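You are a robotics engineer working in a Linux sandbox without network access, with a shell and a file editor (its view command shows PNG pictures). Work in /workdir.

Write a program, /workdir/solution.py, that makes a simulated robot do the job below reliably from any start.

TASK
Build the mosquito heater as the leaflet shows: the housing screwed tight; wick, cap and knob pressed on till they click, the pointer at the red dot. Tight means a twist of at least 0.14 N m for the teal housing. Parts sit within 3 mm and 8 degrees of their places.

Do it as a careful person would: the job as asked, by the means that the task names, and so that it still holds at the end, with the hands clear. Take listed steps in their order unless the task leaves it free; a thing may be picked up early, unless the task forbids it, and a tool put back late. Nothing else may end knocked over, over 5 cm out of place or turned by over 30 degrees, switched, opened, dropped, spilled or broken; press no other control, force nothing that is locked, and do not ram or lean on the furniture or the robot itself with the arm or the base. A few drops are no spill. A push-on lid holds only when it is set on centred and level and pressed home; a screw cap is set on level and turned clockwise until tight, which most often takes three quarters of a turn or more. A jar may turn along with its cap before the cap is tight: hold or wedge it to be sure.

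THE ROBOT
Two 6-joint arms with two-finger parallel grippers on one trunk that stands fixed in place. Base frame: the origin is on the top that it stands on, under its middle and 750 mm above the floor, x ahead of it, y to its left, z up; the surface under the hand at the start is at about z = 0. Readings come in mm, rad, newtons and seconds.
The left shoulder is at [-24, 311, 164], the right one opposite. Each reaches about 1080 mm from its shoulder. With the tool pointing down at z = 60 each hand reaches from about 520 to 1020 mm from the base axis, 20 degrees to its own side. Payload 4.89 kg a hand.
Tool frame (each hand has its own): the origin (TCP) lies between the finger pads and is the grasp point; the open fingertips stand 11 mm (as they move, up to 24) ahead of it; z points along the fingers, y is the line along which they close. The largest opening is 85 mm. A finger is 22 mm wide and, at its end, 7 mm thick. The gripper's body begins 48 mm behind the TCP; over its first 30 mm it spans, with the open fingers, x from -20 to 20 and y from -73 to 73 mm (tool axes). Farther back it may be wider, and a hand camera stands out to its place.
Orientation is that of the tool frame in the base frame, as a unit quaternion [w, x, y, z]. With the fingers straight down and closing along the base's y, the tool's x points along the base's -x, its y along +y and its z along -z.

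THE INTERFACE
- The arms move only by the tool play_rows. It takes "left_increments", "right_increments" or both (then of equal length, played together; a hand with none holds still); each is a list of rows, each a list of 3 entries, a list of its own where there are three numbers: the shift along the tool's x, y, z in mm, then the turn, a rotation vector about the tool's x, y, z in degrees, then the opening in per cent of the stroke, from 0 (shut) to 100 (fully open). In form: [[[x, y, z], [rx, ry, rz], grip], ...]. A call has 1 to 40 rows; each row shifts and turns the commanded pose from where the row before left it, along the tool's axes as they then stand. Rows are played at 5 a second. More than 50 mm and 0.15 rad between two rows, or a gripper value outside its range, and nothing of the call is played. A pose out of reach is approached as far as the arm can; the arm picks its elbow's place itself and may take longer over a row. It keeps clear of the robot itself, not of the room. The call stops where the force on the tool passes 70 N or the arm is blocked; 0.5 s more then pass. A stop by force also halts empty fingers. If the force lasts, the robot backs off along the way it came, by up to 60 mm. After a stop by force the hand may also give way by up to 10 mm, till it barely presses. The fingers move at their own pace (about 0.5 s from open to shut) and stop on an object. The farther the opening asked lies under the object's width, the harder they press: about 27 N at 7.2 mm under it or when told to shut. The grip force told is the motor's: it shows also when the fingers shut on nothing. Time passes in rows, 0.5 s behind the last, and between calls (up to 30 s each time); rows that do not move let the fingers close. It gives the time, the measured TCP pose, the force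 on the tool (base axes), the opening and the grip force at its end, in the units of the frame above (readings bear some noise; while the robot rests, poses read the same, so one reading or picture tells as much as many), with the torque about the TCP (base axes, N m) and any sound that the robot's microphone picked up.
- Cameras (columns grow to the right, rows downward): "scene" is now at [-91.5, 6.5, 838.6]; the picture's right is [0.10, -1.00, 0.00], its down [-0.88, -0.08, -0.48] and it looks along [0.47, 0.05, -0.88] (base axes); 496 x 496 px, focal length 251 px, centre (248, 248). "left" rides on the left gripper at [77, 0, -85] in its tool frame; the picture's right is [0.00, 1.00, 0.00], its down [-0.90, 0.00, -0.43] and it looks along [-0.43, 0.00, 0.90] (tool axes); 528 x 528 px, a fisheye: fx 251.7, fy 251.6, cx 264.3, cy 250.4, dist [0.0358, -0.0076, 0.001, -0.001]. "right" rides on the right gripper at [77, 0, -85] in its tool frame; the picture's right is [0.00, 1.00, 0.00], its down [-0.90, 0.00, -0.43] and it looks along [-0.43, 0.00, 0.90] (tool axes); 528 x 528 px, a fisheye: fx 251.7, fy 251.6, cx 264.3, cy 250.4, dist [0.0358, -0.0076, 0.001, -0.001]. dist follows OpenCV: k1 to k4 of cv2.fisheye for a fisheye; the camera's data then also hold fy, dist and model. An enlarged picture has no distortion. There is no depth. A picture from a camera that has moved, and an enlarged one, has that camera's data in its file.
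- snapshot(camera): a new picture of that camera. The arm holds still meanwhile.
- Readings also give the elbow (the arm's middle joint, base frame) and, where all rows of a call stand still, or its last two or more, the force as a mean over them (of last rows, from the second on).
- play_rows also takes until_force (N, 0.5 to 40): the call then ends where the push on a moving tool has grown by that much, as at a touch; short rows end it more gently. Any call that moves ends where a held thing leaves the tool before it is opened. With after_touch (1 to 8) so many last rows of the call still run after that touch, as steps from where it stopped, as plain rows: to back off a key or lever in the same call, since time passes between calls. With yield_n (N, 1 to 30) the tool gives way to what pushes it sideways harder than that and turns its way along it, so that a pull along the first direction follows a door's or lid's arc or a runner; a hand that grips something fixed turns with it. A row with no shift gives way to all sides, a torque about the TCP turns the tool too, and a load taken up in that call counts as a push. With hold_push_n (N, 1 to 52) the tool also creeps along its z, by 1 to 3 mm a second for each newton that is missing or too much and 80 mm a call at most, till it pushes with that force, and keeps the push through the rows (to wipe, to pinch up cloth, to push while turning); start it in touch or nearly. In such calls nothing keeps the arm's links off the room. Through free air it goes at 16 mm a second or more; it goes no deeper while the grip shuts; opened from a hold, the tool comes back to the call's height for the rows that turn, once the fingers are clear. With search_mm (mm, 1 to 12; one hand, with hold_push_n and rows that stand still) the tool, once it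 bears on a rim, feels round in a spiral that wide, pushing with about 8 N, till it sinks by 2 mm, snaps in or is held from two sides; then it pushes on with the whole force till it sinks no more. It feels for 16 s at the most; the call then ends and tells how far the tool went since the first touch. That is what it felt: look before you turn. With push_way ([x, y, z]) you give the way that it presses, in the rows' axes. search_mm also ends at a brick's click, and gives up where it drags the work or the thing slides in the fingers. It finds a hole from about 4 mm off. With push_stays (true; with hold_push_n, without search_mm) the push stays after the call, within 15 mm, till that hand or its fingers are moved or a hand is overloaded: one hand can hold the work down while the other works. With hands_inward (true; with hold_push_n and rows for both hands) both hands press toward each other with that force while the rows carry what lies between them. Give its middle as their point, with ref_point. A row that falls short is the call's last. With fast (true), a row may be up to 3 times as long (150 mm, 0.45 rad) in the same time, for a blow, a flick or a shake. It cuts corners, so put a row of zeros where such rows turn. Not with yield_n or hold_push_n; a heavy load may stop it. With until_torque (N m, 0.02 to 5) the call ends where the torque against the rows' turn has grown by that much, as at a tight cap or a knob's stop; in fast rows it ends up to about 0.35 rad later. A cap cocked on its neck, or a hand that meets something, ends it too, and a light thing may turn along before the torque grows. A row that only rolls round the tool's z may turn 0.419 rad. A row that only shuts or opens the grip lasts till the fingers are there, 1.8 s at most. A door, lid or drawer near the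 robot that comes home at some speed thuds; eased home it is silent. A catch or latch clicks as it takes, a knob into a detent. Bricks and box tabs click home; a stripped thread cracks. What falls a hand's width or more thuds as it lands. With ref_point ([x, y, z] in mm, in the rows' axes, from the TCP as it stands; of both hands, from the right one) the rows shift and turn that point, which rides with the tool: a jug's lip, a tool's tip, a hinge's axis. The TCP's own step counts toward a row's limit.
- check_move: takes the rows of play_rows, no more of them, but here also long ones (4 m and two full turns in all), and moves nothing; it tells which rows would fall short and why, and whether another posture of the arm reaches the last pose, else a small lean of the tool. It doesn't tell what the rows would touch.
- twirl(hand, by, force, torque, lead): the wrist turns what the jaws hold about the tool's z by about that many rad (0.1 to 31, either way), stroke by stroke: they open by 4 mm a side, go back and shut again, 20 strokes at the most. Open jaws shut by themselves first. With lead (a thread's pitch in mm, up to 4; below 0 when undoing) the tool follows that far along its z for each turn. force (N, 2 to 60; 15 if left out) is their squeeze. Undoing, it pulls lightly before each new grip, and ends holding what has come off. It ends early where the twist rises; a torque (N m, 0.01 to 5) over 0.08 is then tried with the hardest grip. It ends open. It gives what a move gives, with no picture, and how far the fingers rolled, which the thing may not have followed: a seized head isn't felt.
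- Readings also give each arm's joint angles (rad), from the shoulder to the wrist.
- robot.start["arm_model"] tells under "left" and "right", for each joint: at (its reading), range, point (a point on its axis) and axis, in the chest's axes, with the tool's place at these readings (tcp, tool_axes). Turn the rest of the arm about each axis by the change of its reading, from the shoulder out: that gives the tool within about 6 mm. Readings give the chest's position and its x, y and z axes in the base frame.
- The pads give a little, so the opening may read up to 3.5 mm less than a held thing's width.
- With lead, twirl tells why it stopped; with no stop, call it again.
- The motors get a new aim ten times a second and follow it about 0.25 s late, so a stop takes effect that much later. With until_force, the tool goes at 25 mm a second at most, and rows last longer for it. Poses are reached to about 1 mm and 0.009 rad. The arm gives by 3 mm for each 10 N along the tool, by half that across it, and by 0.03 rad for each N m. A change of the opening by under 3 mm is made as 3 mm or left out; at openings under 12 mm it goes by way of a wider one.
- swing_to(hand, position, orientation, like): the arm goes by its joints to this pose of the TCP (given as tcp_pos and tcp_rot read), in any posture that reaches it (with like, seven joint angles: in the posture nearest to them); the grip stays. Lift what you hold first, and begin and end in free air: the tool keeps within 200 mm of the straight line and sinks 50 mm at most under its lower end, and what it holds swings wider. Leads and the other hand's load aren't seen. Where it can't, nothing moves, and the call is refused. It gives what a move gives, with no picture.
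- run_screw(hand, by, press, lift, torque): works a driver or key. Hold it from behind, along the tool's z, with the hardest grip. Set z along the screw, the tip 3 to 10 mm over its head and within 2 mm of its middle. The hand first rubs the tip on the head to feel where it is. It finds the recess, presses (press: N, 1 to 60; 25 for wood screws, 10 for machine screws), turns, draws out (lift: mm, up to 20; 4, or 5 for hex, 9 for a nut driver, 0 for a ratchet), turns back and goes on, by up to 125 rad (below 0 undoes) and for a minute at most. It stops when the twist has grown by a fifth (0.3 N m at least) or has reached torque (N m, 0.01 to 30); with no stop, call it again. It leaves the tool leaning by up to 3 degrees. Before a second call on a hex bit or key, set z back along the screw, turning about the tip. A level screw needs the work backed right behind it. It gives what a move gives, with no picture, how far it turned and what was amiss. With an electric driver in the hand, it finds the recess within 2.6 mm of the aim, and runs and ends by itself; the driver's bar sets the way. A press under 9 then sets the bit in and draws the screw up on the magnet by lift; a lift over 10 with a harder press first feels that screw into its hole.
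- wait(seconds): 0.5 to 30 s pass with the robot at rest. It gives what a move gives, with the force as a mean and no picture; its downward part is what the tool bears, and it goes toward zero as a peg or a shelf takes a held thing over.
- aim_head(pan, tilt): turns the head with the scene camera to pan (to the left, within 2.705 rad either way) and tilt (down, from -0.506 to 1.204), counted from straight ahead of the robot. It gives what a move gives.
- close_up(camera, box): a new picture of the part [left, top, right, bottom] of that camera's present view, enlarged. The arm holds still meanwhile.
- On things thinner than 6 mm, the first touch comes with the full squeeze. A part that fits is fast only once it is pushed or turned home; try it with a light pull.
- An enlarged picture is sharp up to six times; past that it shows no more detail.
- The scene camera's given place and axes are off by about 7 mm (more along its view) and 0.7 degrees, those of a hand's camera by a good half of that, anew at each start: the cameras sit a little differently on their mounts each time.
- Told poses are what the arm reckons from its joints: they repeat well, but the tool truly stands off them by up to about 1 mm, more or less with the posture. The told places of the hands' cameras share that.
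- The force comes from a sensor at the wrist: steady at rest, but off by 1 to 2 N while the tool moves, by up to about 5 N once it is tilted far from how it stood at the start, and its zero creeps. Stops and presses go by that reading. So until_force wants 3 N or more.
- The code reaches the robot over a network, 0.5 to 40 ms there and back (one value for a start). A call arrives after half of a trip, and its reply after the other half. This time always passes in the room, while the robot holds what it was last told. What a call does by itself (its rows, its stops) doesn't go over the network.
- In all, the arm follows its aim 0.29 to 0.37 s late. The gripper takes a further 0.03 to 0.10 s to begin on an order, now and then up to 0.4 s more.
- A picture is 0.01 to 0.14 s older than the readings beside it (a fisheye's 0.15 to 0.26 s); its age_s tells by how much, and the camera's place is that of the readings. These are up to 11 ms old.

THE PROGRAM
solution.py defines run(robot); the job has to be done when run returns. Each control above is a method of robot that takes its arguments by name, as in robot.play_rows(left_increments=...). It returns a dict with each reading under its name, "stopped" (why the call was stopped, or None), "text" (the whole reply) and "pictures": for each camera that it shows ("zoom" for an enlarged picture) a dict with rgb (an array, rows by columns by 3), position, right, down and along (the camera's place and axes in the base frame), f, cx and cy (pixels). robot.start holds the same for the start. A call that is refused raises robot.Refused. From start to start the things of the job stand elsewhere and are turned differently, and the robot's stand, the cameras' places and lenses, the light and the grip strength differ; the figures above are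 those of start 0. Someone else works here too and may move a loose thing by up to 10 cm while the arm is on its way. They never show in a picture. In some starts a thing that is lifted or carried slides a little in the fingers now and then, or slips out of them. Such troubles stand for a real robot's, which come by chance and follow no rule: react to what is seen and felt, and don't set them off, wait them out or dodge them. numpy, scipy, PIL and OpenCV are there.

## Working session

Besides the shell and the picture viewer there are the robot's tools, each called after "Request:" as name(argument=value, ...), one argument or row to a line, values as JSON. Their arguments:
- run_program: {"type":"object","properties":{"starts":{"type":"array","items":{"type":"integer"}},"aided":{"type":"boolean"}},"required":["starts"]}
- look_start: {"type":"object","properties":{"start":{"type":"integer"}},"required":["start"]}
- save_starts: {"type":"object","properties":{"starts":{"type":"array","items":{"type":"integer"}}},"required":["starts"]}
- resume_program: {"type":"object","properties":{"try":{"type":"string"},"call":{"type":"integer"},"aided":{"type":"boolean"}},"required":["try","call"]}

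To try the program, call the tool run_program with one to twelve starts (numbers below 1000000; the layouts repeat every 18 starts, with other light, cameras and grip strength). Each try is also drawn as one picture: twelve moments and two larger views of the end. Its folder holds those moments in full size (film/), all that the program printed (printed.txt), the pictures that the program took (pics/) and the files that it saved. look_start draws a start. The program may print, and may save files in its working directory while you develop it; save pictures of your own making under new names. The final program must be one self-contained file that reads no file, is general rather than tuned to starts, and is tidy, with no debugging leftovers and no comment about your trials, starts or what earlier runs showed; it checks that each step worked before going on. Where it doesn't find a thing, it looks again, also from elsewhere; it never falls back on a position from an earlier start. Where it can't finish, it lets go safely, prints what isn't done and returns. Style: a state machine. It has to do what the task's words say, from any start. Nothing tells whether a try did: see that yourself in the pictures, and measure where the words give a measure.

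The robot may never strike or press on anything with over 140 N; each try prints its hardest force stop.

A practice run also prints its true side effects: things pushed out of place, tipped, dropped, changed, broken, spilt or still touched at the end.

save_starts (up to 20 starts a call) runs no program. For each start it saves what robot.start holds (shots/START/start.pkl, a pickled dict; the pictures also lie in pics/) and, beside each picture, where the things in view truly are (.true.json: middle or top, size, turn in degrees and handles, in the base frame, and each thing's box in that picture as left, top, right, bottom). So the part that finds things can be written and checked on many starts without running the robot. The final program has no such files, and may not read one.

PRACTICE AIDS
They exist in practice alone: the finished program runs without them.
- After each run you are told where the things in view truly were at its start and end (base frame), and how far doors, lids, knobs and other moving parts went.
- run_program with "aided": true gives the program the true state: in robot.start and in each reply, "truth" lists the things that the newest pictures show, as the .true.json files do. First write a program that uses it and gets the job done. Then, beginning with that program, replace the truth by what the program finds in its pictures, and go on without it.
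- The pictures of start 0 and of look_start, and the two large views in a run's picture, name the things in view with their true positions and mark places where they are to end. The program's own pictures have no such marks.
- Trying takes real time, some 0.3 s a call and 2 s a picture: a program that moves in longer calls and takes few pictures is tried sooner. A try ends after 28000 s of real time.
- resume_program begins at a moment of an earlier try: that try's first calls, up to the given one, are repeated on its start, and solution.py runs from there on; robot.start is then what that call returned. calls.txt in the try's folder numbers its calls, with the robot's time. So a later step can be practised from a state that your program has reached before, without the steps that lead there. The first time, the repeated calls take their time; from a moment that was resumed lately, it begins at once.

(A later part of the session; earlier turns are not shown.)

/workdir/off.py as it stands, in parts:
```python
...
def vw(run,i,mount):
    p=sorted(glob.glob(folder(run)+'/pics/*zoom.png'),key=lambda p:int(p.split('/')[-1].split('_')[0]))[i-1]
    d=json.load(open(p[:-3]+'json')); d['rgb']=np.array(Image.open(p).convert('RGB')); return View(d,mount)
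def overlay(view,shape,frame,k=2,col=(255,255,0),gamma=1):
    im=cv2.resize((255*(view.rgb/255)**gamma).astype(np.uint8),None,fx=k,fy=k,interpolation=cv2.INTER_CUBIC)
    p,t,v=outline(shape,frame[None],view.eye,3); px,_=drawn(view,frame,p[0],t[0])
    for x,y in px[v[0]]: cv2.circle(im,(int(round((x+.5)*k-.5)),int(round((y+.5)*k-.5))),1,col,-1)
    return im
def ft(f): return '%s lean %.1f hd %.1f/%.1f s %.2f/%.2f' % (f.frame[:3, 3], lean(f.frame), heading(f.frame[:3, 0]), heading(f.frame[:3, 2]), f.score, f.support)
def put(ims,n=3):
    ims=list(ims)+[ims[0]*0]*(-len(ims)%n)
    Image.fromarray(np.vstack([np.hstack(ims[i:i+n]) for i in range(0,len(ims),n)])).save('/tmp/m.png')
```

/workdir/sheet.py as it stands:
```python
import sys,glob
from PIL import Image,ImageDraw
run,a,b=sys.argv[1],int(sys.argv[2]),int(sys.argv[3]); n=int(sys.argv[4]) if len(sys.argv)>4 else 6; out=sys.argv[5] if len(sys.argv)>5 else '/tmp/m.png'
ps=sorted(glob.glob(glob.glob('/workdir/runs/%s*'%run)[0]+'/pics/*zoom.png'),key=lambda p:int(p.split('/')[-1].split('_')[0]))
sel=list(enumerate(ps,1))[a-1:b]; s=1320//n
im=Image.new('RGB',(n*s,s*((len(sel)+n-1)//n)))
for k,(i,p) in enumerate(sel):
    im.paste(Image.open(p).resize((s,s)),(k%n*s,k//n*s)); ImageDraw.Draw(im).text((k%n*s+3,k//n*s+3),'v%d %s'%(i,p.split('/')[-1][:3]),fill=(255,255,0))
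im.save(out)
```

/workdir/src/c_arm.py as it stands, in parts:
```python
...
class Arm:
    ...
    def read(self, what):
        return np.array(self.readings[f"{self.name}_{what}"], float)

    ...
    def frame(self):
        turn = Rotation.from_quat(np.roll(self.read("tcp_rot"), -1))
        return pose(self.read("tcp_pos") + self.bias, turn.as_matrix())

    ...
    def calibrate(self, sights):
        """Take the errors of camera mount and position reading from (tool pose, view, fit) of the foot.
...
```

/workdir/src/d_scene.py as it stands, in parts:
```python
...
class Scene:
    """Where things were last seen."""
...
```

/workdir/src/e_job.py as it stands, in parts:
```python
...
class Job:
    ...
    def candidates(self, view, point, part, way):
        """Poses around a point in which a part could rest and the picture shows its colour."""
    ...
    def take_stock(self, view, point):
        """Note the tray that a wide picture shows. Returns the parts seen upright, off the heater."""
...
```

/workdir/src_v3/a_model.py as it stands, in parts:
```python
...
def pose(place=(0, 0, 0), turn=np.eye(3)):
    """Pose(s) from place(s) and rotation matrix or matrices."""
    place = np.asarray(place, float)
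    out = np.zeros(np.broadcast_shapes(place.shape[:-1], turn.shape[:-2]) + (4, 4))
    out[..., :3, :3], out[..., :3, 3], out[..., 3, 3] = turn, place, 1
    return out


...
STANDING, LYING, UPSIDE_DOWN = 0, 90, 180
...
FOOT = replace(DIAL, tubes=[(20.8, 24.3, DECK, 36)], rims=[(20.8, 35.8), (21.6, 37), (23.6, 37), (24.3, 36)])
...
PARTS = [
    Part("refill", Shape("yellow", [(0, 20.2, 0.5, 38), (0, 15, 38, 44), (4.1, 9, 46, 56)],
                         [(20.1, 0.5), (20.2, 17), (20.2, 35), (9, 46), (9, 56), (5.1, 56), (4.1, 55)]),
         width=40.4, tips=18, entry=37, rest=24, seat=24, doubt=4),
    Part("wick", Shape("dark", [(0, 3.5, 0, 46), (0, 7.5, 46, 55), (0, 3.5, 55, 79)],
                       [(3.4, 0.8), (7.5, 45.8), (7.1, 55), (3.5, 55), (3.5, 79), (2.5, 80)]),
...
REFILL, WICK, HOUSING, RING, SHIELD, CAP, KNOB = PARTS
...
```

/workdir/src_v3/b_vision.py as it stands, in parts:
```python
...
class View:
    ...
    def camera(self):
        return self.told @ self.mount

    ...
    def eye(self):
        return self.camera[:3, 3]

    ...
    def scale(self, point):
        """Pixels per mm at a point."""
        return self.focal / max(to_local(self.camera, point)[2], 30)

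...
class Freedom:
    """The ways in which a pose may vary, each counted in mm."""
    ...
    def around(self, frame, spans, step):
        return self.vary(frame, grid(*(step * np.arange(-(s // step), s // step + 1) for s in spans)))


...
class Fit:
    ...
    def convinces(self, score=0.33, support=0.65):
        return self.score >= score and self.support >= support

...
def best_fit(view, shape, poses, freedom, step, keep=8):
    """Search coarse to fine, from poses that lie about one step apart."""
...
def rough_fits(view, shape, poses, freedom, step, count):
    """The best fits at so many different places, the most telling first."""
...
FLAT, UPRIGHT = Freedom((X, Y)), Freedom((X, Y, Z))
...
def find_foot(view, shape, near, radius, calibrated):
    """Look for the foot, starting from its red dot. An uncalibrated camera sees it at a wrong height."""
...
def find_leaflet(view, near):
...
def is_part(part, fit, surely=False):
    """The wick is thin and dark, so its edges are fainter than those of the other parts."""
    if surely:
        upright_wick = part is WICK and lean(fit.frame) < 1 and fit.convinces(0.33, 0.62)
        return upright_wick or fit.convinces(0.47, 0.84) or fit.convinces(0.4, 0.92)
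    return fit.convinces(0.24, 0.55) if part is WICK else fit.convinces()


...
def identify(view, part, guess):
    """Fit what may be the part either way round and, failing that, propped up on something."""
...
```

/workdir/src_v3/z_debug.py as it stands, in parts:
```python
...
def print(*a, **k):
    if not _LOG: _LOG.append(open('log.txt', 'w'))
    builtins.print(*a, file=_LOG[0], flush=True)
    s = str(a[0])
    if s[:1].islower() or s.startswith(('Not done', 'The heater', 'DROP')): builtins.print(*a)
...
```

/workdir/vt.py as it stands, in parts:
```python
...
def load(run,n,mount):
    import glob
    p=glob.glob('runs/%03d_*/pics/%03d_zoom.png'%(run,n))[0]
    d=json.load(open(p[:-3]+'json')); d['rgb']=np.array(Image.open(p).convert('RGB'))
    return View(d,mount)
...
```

View /tmp/m.png

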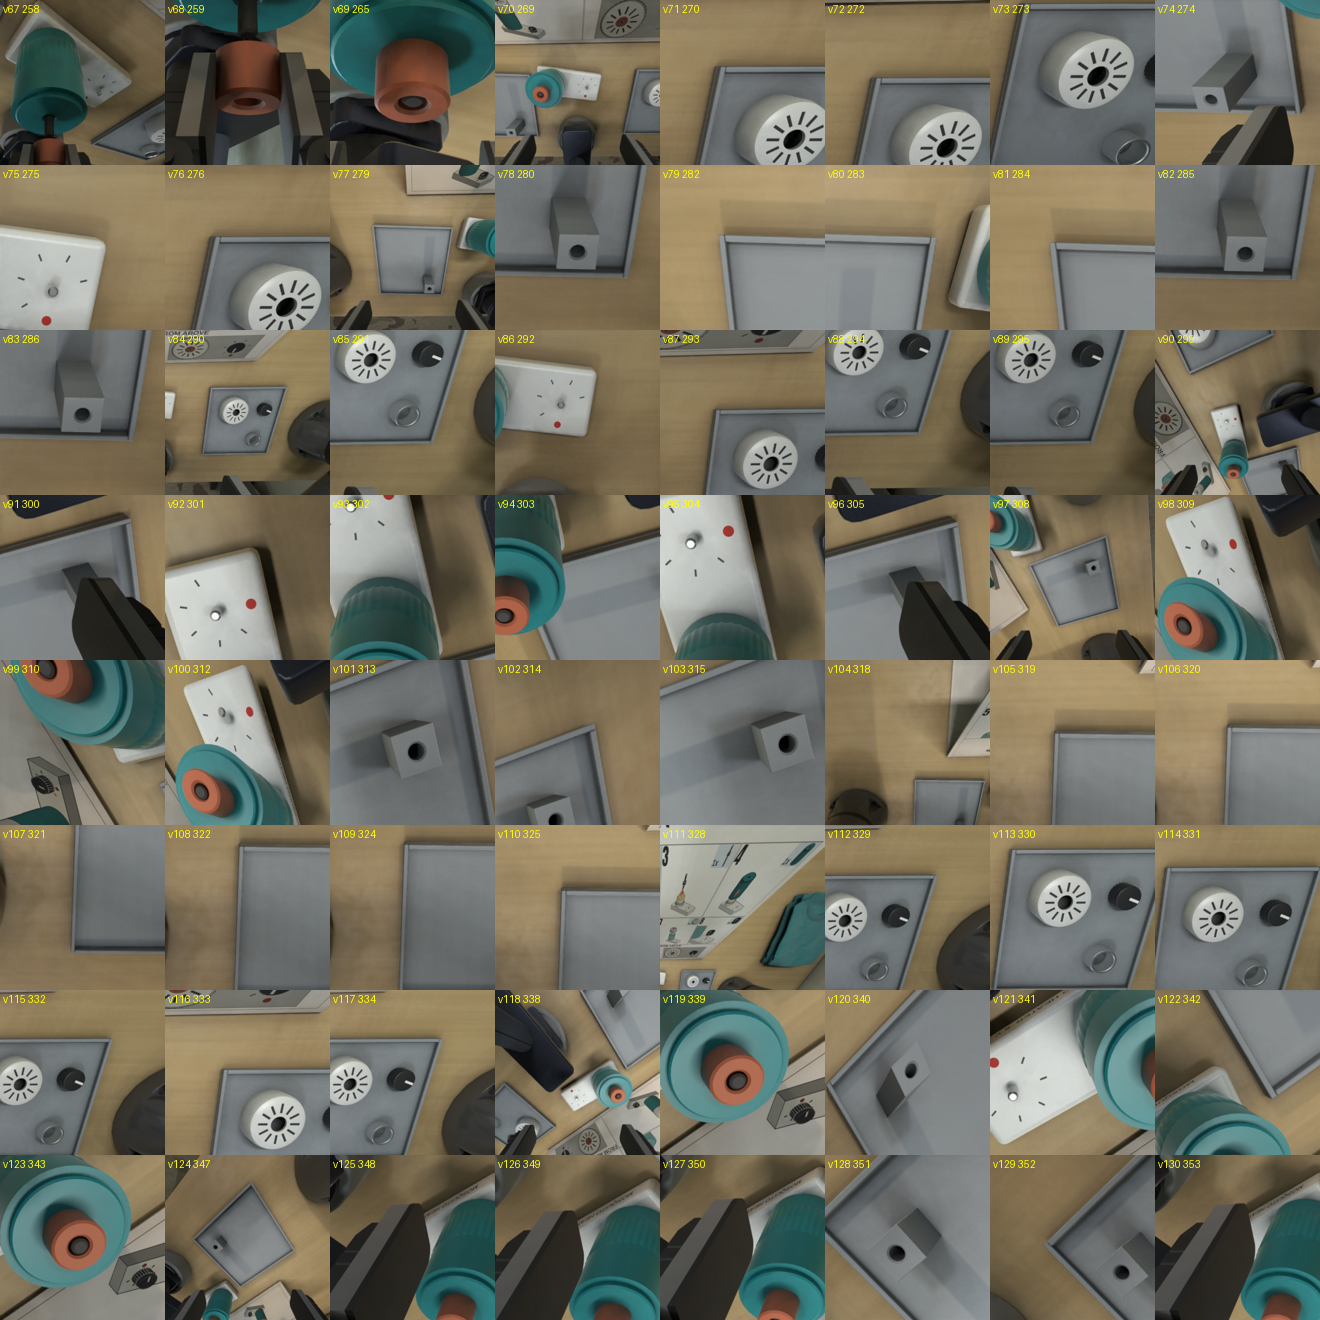

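```bash
cd /workdir && python3 sheet.py 033_start308 145 170 6 /tmp/m.png; sed -n 375,470p runs/033_start308/calls.txt | tr '\n' ';'
```

```text
375 828.4 s play_rows;376 828.4 s close_up;377 829.4 s check_move;378 832.0 s play_rows;379 832.1 s close_up;380 836.0 s play_rows;381 836.0 s check_move;382 842.1 s play_rows;383 842.2 s close_up;384 842.4 s check_move;385 847.0 s play_rows;386 850.8 s play_rows;387 852.3 s play_rows;388 854.2 s play_rows;389 855.5 s play_rows;390 857.4 s play_rows;391 858.9 s play_rows;392 859.0 s check_move;393 862.7 s play_rows;394 862.7 s close_up;395 863.4 s close_up;396 870.0 s play_rows;397 870.0 s check_move;398 874.4 s play_rows;399 874.4 s close_up;400 876.4 s play_rows;401 878.3 s play_rows;402 879.8 s play_rows;403 879.8 s check_move;404 883.9 s play_rows;405 884.0 s close_up;406 884.6 s close_up;407 890.6 s close_up;408 891.8 s close_up;409 893.5 s close_up;410 894.8 s check_move;411 900.1 s play_rows;412 900.1 s close_up;413 903.6 s close_up;414 913.5 s close_up;415 916.9 s close_up;416 920.2 s close_up;417 924.0 s close_up;418 927.1 s check_move;419 929.8 s play_rows;420 929.8 s close_up;421 931.0 s close_up;422 938.7 s close_up;423 941.9 s close_up;424 945.2 s close_up;425 946.5 s close_up;426 948.3 s close_up;427 949.3 s check_move;428 952.0 s play_rows;429 952.1 s close_up;430 954.9 s close_up;431 963.7 s close_up;432 967.0 s close_up;433 970.5 s close_up;434 973.8 s close_up;435 977.8 s close_up;436 979.0 s check_move;437 983.5 s play_rows;438 983.5 s close_up;439 985.0 s close_up;440 994.2 s close_up;441 997.6 s close_up;442 1001.0 s close_up;443 1004.2 s close_up;444 1008.2 s close_up;445 1009.5 s check_move;446 1012.2 s play_rows;447 1012.2 s close_up;448 1015.3 s close_up;449 1025.0 s close_up;450 1028.3 s close_up;451 1031.6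 s close_up;452 1034.9 s close_up;453 1039.2 s close_up;454 1040.5 s check_move;455 1045.8 s play_rows;456 1045.8 s close_up;457 1047.2 s close_up;458 1054.9 s close_up;459 1057.6 s close_up;460 1058.8 s close_up;461 1062.0 s close_up;462 1063.6 s close_up;463 1066.5 s check_move;464 1069.8 s play_rows;465 1069.8 s close_up;466 1070.7 s close_up;467 1075.7 s close_up;468 1078.8 s close_up;469 1081.9 s close_up;470 1085.6 s close_up;
```

View /tmp/m.png

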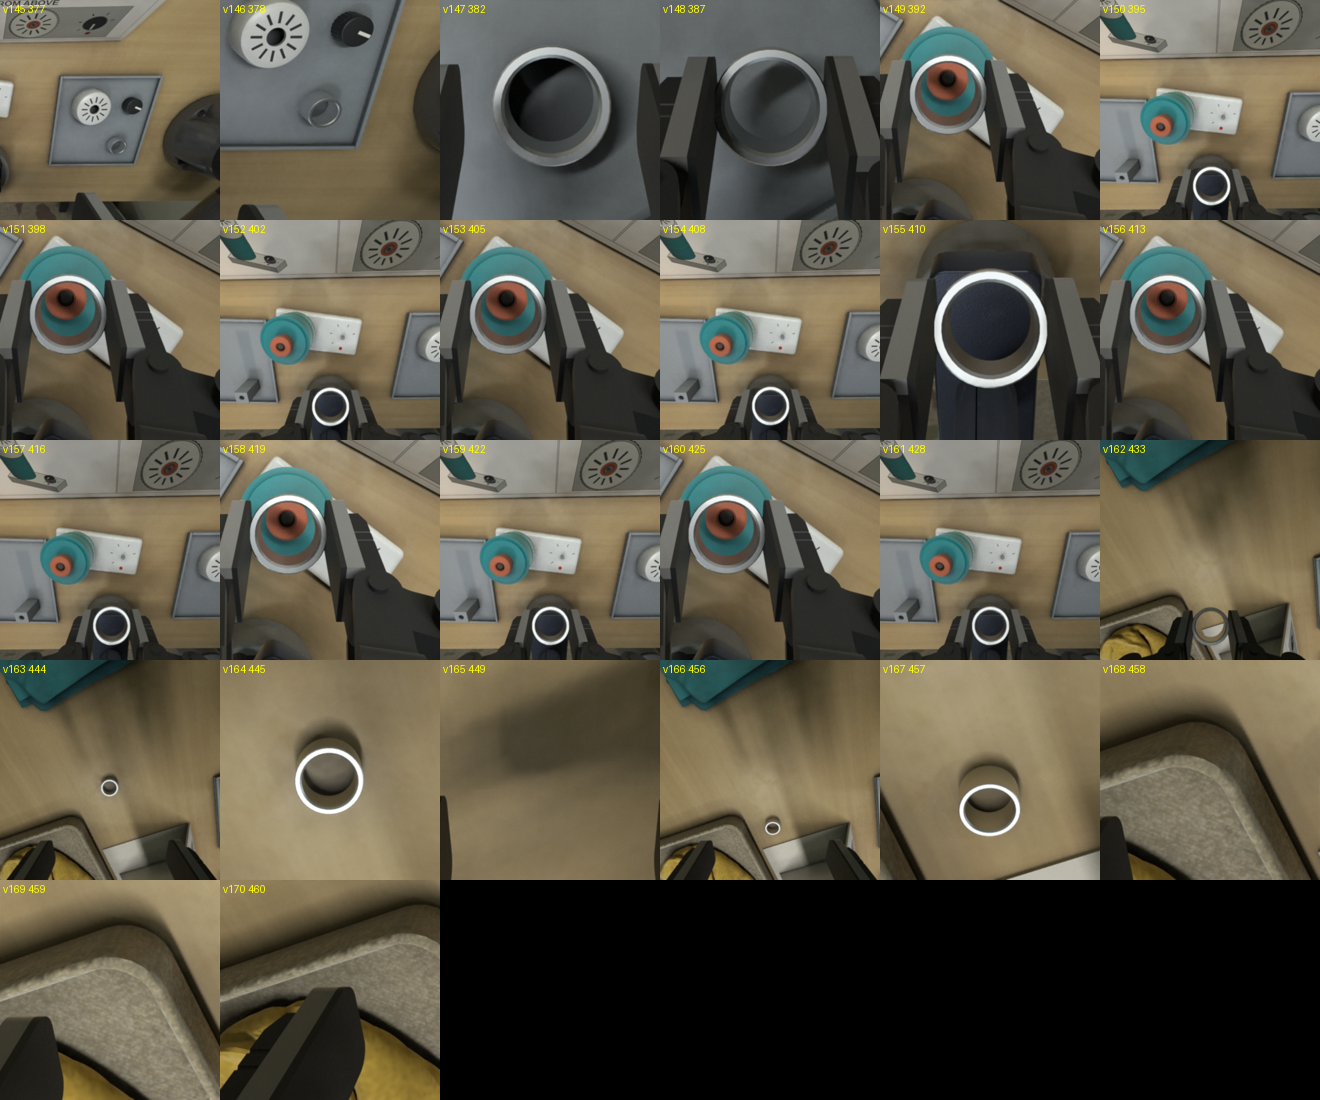

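```bash
cd /workdir && cat >> off.py <<'EOF'
def mount_of(run,idx,near,shape=FOOT):
    sights=[]
    for i in idx:
        v=vw(run,i,pose()); f=find_foot(v,shape,np.array(near,float),90,False); sights.append((v.told,v,f))
    a=Arm.__new__(Arm); a.aim=pose(); foot=a.calibrate(sights); return a.mount,foot
EOF
cat > /tmp/a.py <<'EOF'
exec(open('off.py').read())
R='033_start308'
for i in range(1,12): print(i, vw(R,i,pose()).eye, vw(R,i,pose()).focal)
m,foot=mount_of(R,[2,3,4,5],(137,17,12))
pickle.dump((m,foot),open('/tmp/m308.pkl','wb'))
print(foot)
ims=[]
for i,p in ((85,(42,-251,5)),(88,(42,-251,5)),(146,(42,-251,5)),(147,(42,-251,5)),(164,None),(167,None)):
    v=vw(R,i,m)
    if p is None:
        ray=v.camera[:3,:3]@np.r_[(np.array([264,264])-v.centre)/v.focal,1]; p=v.eye+ray*(9-v.eye[2])/ray[2]; p[2]=0
    g=best_fit(v,SHIELD.shape,FLAT.around(pose(p),(8,8),1),FLAT,1)
    f=identify(v,SHIELD,g.frame); print(i,ft(g),'|',ft(f),is_part(SHIELD,f),is_part(SHIELD,f,True), v.scale(f.frame[:3,3]))
    ims.append(overlay(v,SHIELD.shape,g.frame,k=1))
put(ims)
EOF
python3 /tmp/a.py
```

```text
1 [185.7  -0.2 274.5] 369.7
2 [214.7 -37.  249.6] 639.0
3 [215.   73.1 249.5] 639.5
4 [137.6 -59.3 249.7] 659.4
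5 [ 61.4  17.7 249.5] 659.4
6 [226.4  -0.7 414.4] 165.7
7 [226.4  -0.7 414.4] 560.2
8 [226.4  -0.7 414.4] 555.8
9 [162.2 190.6 275.2] 356.8
10 [162.2 190.6 275.3] 1445.5
11 [ 99.7 190.1 183.4] 927.6
[[ -0.1    0.99   0.   140.01]
 [ -0.99  -0.1    0.    51.33]
 [  0.     0.     1.     0.  ]
 [  0.     0.     0.     1.  ]]
85 [  39.67 -249.09    5.  ] lean 0.0 hd 0.0/0.0 s 0.46/0.91 | [  39.67 -249.12    5.  ] lean 0.0 hd 0.0/0.0 s 0.46/0.91 True False 2.534682655630833
88 [  39.8  -248.99    5.  ] lean 0.0 hd 0.0/0.0 s 0.47/0.93 | [  39.79 -248.98    5.  ] lean 0.0 hd 0.0/0.0 s 0.47/0.93 True True 2.492518834502775
146 [  39.67 -249.16    5.  ] lean 0.0 hd 0.0/0.0 s 0.48/0.92 | [  39.68 -249.16    5.  ] lean 0.0 hd 0.0/0.0 s 0.48/0.92 True True 2.548533644478857
147 [  40.66 -250.04    5.  ] lean 0.0 hd 0.0/0.0 s 0.68/0.94 | [  40.68 -250.07    5.  ] lean 0.0 hd 0.0/0.0 s 0.68/0.94 True True 8.673554931245414
164 [ 346.63 -349.65    0.  ] lean 0.0 hd 0.0/0.0 s 0.77/0.87 | [ 346.63 -349.66    0.  ] lean 0.0 hd 0.0/0.0 s 0.77/0.87 True True 5.2983340894622835
167 [ 363.98 -282.23    0.  ] lean 0.0 hd 0.0/0.0 s 0.29/0.49 | [ 370.19 -269.34   -1.11] lean 0.2 hd -0.2/-145.8 s 0.79/0.89 True True 4.755964758642718
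```

View /tmp/m.png

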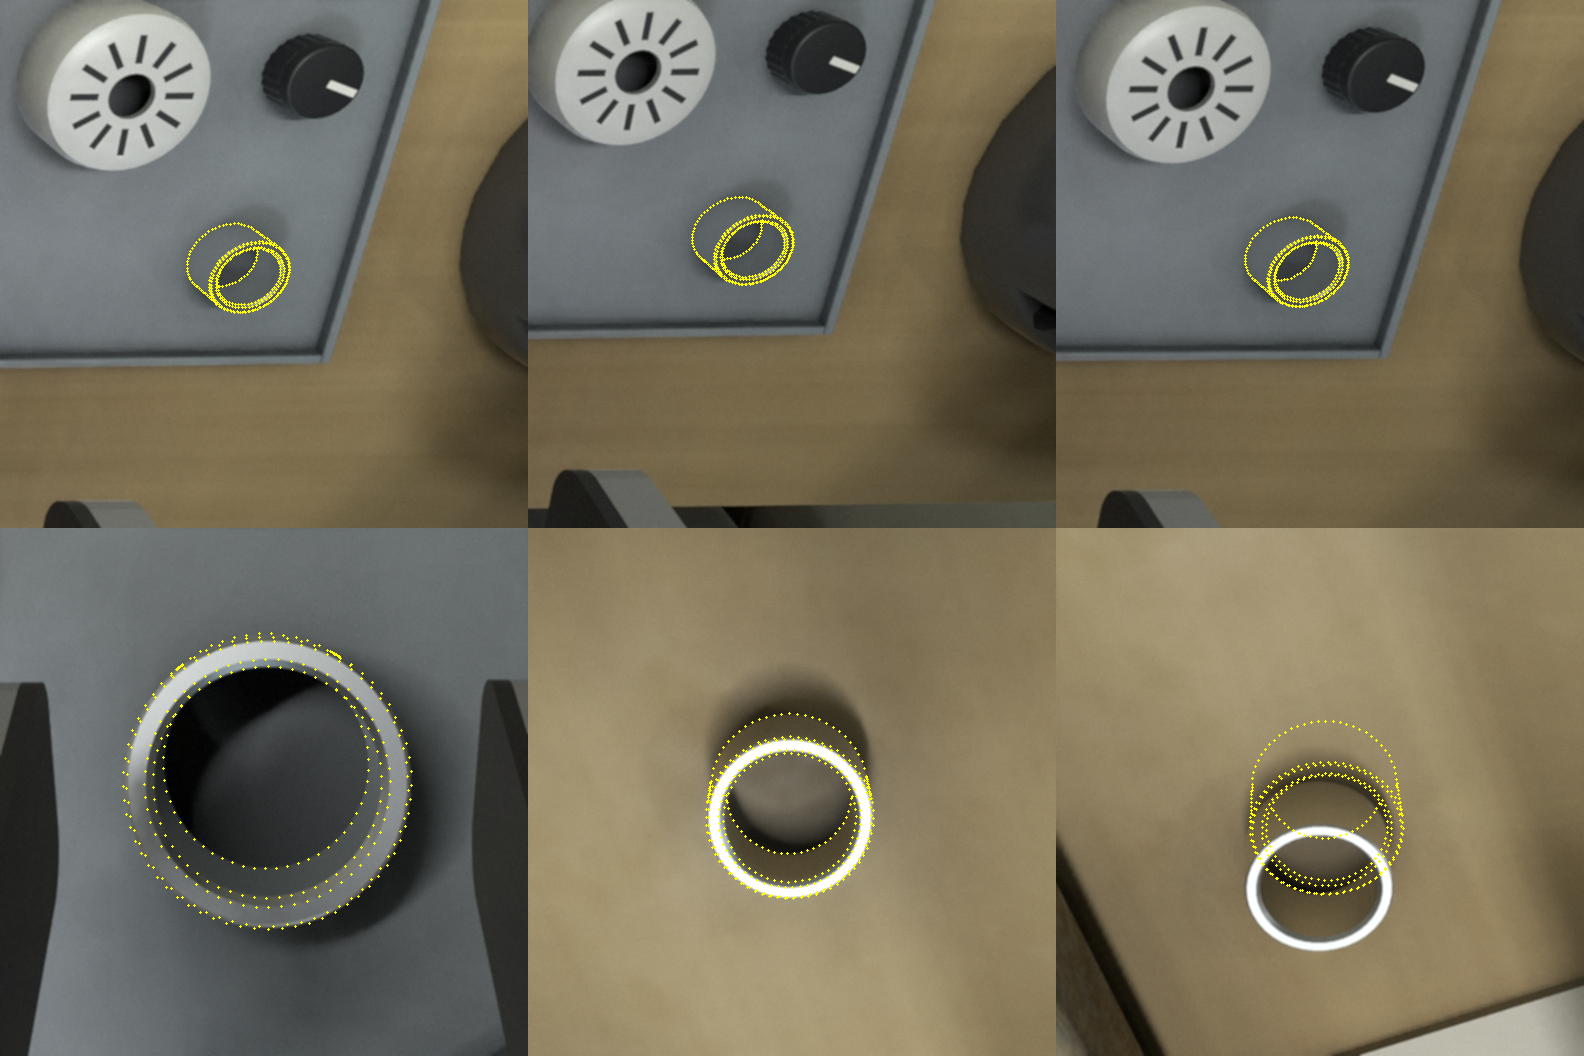

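```bash
cd /workdir && cat > /tmp/b.py <<'EOF'
exec(open('off.py').read())
R='033_start308'
m,foot=pickle.load(open('/tmp/m308.pkl','rb'))
class A: pass
arms=[A(),A()]; arms[0].base=np.array([60,420.]); arms[1].base=np.array([60,-420.])
j=Job.__new__(Job); j.scene=Scene(arms); j.scene.foot=foot; j.scene.built=PARTS[:4]; j.held=None
j.scene.leaflet=find_leaflet(vw(R,6,m),np.array([230,0,0.])).frame
for i,p in ((7,(85,190,0)),(8,(85,-190,0))):
    j.scene.built=[]
    print([(a.name,ft(f)) for a,f in j.take_stock(vw(R,i,m),np.array(p,float))])
j.scene.built=PARTS[:4]
for i,p in ((8,(85,-190,0)),(50,(85,-190,0)),(84,(85,-190,0)),(145,(85,-190,0)),(163,(345,-350,0)),(166,(345,-350,0))):
    v=vw(R,i,m); p=np.array(p,float); k=i; shape=SHIELD.shape
    print('wide',i)
    for way in shape.ways:
        poses=j.candidates(v,p,SHIELD,way)
        freedom = Freedom((X, Y), (Z,) if way == LYING else (), shape.middle, shape.reach)
        step, count = (3.5, 16) if way == LYING else (2, 4)
        print(' way',way,len(poses))
        for rough in rough_fits(v, shape, poses, freedom, step, count)[:count // 4] if len(poses) else []:
            print('   rough',ft(rough))
            if i>60 and rough.convinces(0.15, 0.6 if way == LYING else 0):
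                k+=1; f=identify(vw(R,k,m),SHIELD,rough.frame); print('      close',k,ft(f),is_part(SHIELD,f),f.evidence)
EOF
python3 /tmp/b.py
```

```text
[('refill', '[ 32.83 228.86   5.  ] lean 0.0 hd 0.0/0.0 s 0.58/0.86'), ('wick', '[ 31.24 153.47   8.  ] lean 0.0 hd 0.0/0.0 s 0.39/0.84'), ('housing', '[107.63 211.03   5.  ] lean 0.0 hd 0.0/0.0 s 0.61/0.84')]
[('cap', '[ 114.63 -184.19    5.  ] lean 0.0 hd 0.0/0.0 s 0.70/0.90'), ('knob', '[ 114.34 -259.32    5.  ] lean 0.0 hd 0.0/0.0 s 0.69/1.00')]
wide 8
 way 0 7517
   rough [  39.8  -249.26    5.  ] lean 0.0 hd 0.0/0.0 s 0.38/0.84
 way 90 101035
   rough [ 121.56 -244.69   19.85] lean 90.0 hd -122.8/-122.8 s 0.46/0.60
   rough [  27.7  -263.36   19.85] lean 90.0 hd 52.6/52.6 s 0.36/0.66
   rough [ -87.34 -198.93   14.85] lean 90.0 hd -54.0/-54.0 s 0.38/0.59
   rough [145.74 -32.53  38.85] lean 90.0 hd -14.4/-14.4 s 0.35/0.63
 way 180 7729
   rough [  37.47 -249.07   23.  ] lean 180.0 hd 180.0/0.0 s 0.36/0.80
wide 50
 way 0 7412
   rough [  38.53 -248.67    5.  ] lean 0.0 hd 0.0/0.0 s 0.39/0.85
 way 90 99892
   rough [121.64 -24.14  38.85] lean 90.0 hd -101.5/-101.5 s 0.33/0.84
   rough [ 119.6  -244.14   19.85] lean 90.0 hd -115.6/-115.6 s 0.46/0.59
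   rough [  26.49 -262.38   19.85] lean 90.0 hd 48.0/48.0 s 0.35/0.68
   rough [  52.26 -236.67   19.85] lean 90.0 hd -137.8/-137.8 s 0.33/0.70
 way 180 7660
   rough [  40.06 -247.67   23.  ] lean 180.0 hd 180.0/0.0 s 0.36/0.85
wide 84
 way 0 7407
   rough [  39.6  -249.38    5.  ] lean 0.0 hd 0.0/0.0 s 0.39/0.90
      close 85 [  39.66 -249.12    5.  ] lean 0.0 hd 0.0/0.0 s 0.46/0.91 True 55.191554316155454
 way 90 99978
   rough [ 121.75 -244.92   19.85] lean 90.0 hd -123.8/-123.8 s 0.47/0.59
   rough [121.37 -23.97  38.85] lean 90.0 hd -100.8/-100.8 s 0.33/0.73
      close 86 [120.78 -25.47  39.49] lean 81.0 hd -100.8/-97.3 s 0.45/0.54 False 57.25838581636123
   rough [  26.66 -262.1    19.85] lean 90.0 hd 47.1/47.1 s 0.35/0.67
      close 87 [  21.7  -267.06   19.85] lean 90.0 hd 47.1/47.1 s 0.00/0.00 False -inf
   rough [ 126.8  -183.55   19.85] lean 90.0 hd -23.2/-23.2 s 0.31/0.75
      close 88 [ 140.73 -190.95   20.09] lean 93.2 hd 155.1/148.5 s 0.27/0.45 False 7.960070836512922
 way 180 7662
   rough [  40.09 -248.02   23.  ] lean 180.0 hd 180.0/0.0 s 0.35/0.85
      close 89 [  39.65 -249.09    5.  ] lean 0.0 hd 0.0/180.0 s 0.46/0.91 True 53.91264657069539
wide 145
 way 0 7418
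   rough [  38.25 -248.88    5.  ] lean 0.0 hd 0.0/0.0 s 0.40/0.85
      close 146 [  39.67 -249.16    5.  ] lean 0.0 hd 0.0/0.0 s 0.48/0.92 True 59.041530128808375
 way 90 100276
   rough [121.4  -24.27  38.85] lean 90.0 hd -101.3/-101.3 s 0.33/0.77
      close 147 [116.44 -29.22  38.85] lean 90.0 hd -101.3/-101.3 s 0.00/0.00 False -inf
   rough [ 119.4  -244.05   19.85] lean 90.0 hd -113.5/-113.5 s 0.46/0.54
   rough [143.75 -31.89  38.85] lean 90.0 hd -11.6/-11.6 s 0.34/0.68
      close 148 [138.79 -36.85  38.85] lean 90.0 hd -11.6/-11.6 s 0.00/0.00 False -inf
   rough [  27.56 -263.4    19.85] lean 90.0 hd 52.2/52.2 s 0.36/0.65
      close 149 [  22.61 -268.36   19.85] lean 90.0 hd 52.2/52.2 s 0.00/0.00 False -inf
 way 180 7663
   rough [ 114.1  -258.73   23.  ] lean 180.0 hd 180.0/0.0 s 0.48/0.58
      close 150 [ 109.66 -263.17   23.  ] lean 180.0 hd 180.0/0.0 s 0.00/0.00 False -inf
wide 163
 way 0 1491
   rough [ 346.57 -349.28    0.  ] lean 0.0 hd 0.0/0.0 s 0.74/0.89
      close 164 [ 346.64 -349.65    0.  ] lean 0.0 hd 0.0/0.0 s 0.77/0.85 True 123.28071729095166
 way 90 20086
   rough [ 336.87 -355.72   14.85] lean 90.0 hd 35.1/35.1 s 0.39/0.56
   rough [ 443.52 -289.51   14.85] lean 90.0 hd -137.5/-137.5 s 0.21/0.62
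      close 165 [ 438.57 -294.47   14.85] lean 90.0 hd -137.5/-137.5 s 0.00/0.00 False -inf
   rough [ 508.34 -280.77   14.85] lean 90.0 hd -108.5/-108.5 s 0.19/0.56
   rough [ 349.63 -317.57   14.85] lean 90.0 hd 179.7/179.7 s 0.18/0.56
 way 180 1482
   rough [ 346.55 -349.34   18.  ] lean 180.0 hd 180.0/0.0 s 0.73/0.84
      close 166 [ 348.65 -346.7    18.  ] lean 180.0 hd 180.0/0.0 s 0.00/0.00 False -inf
wide 166
 way 0 1622
   rough [ 364.31 -286.02    0.  ] lean 0.0 hd 0.0/0.0 s 0.23/0.47
      close 167 [ 364.   -282.34    0.  ] lean 0.0 hd 0.0/0.0 s 0.29/0.52 False 18.90681914404846
 way 90 20806
   rough [ 443.62 -288.88   14.85] lean 90.0 hd -137.9/-137.9 s 0.22/0.56
   rough [ 506.99 -278.27   14.85] lean 90.0 hd -104.5/-104.5 s 0.19/0.55
   rough [ 461.6  -283.38   14.85] lean 90.0 hd -138.8/-138.8 s 0.18/0.54
   rough [ 500.1  -299.23   14.85] lean 90.0 hd -112.0/-112.0 s 0.21/0.44
 way 180 1626
   rough [ 459.79 -285.64   18.  ] lean 180.0 hd 180.0/0.0 s 0.14/0.54
```

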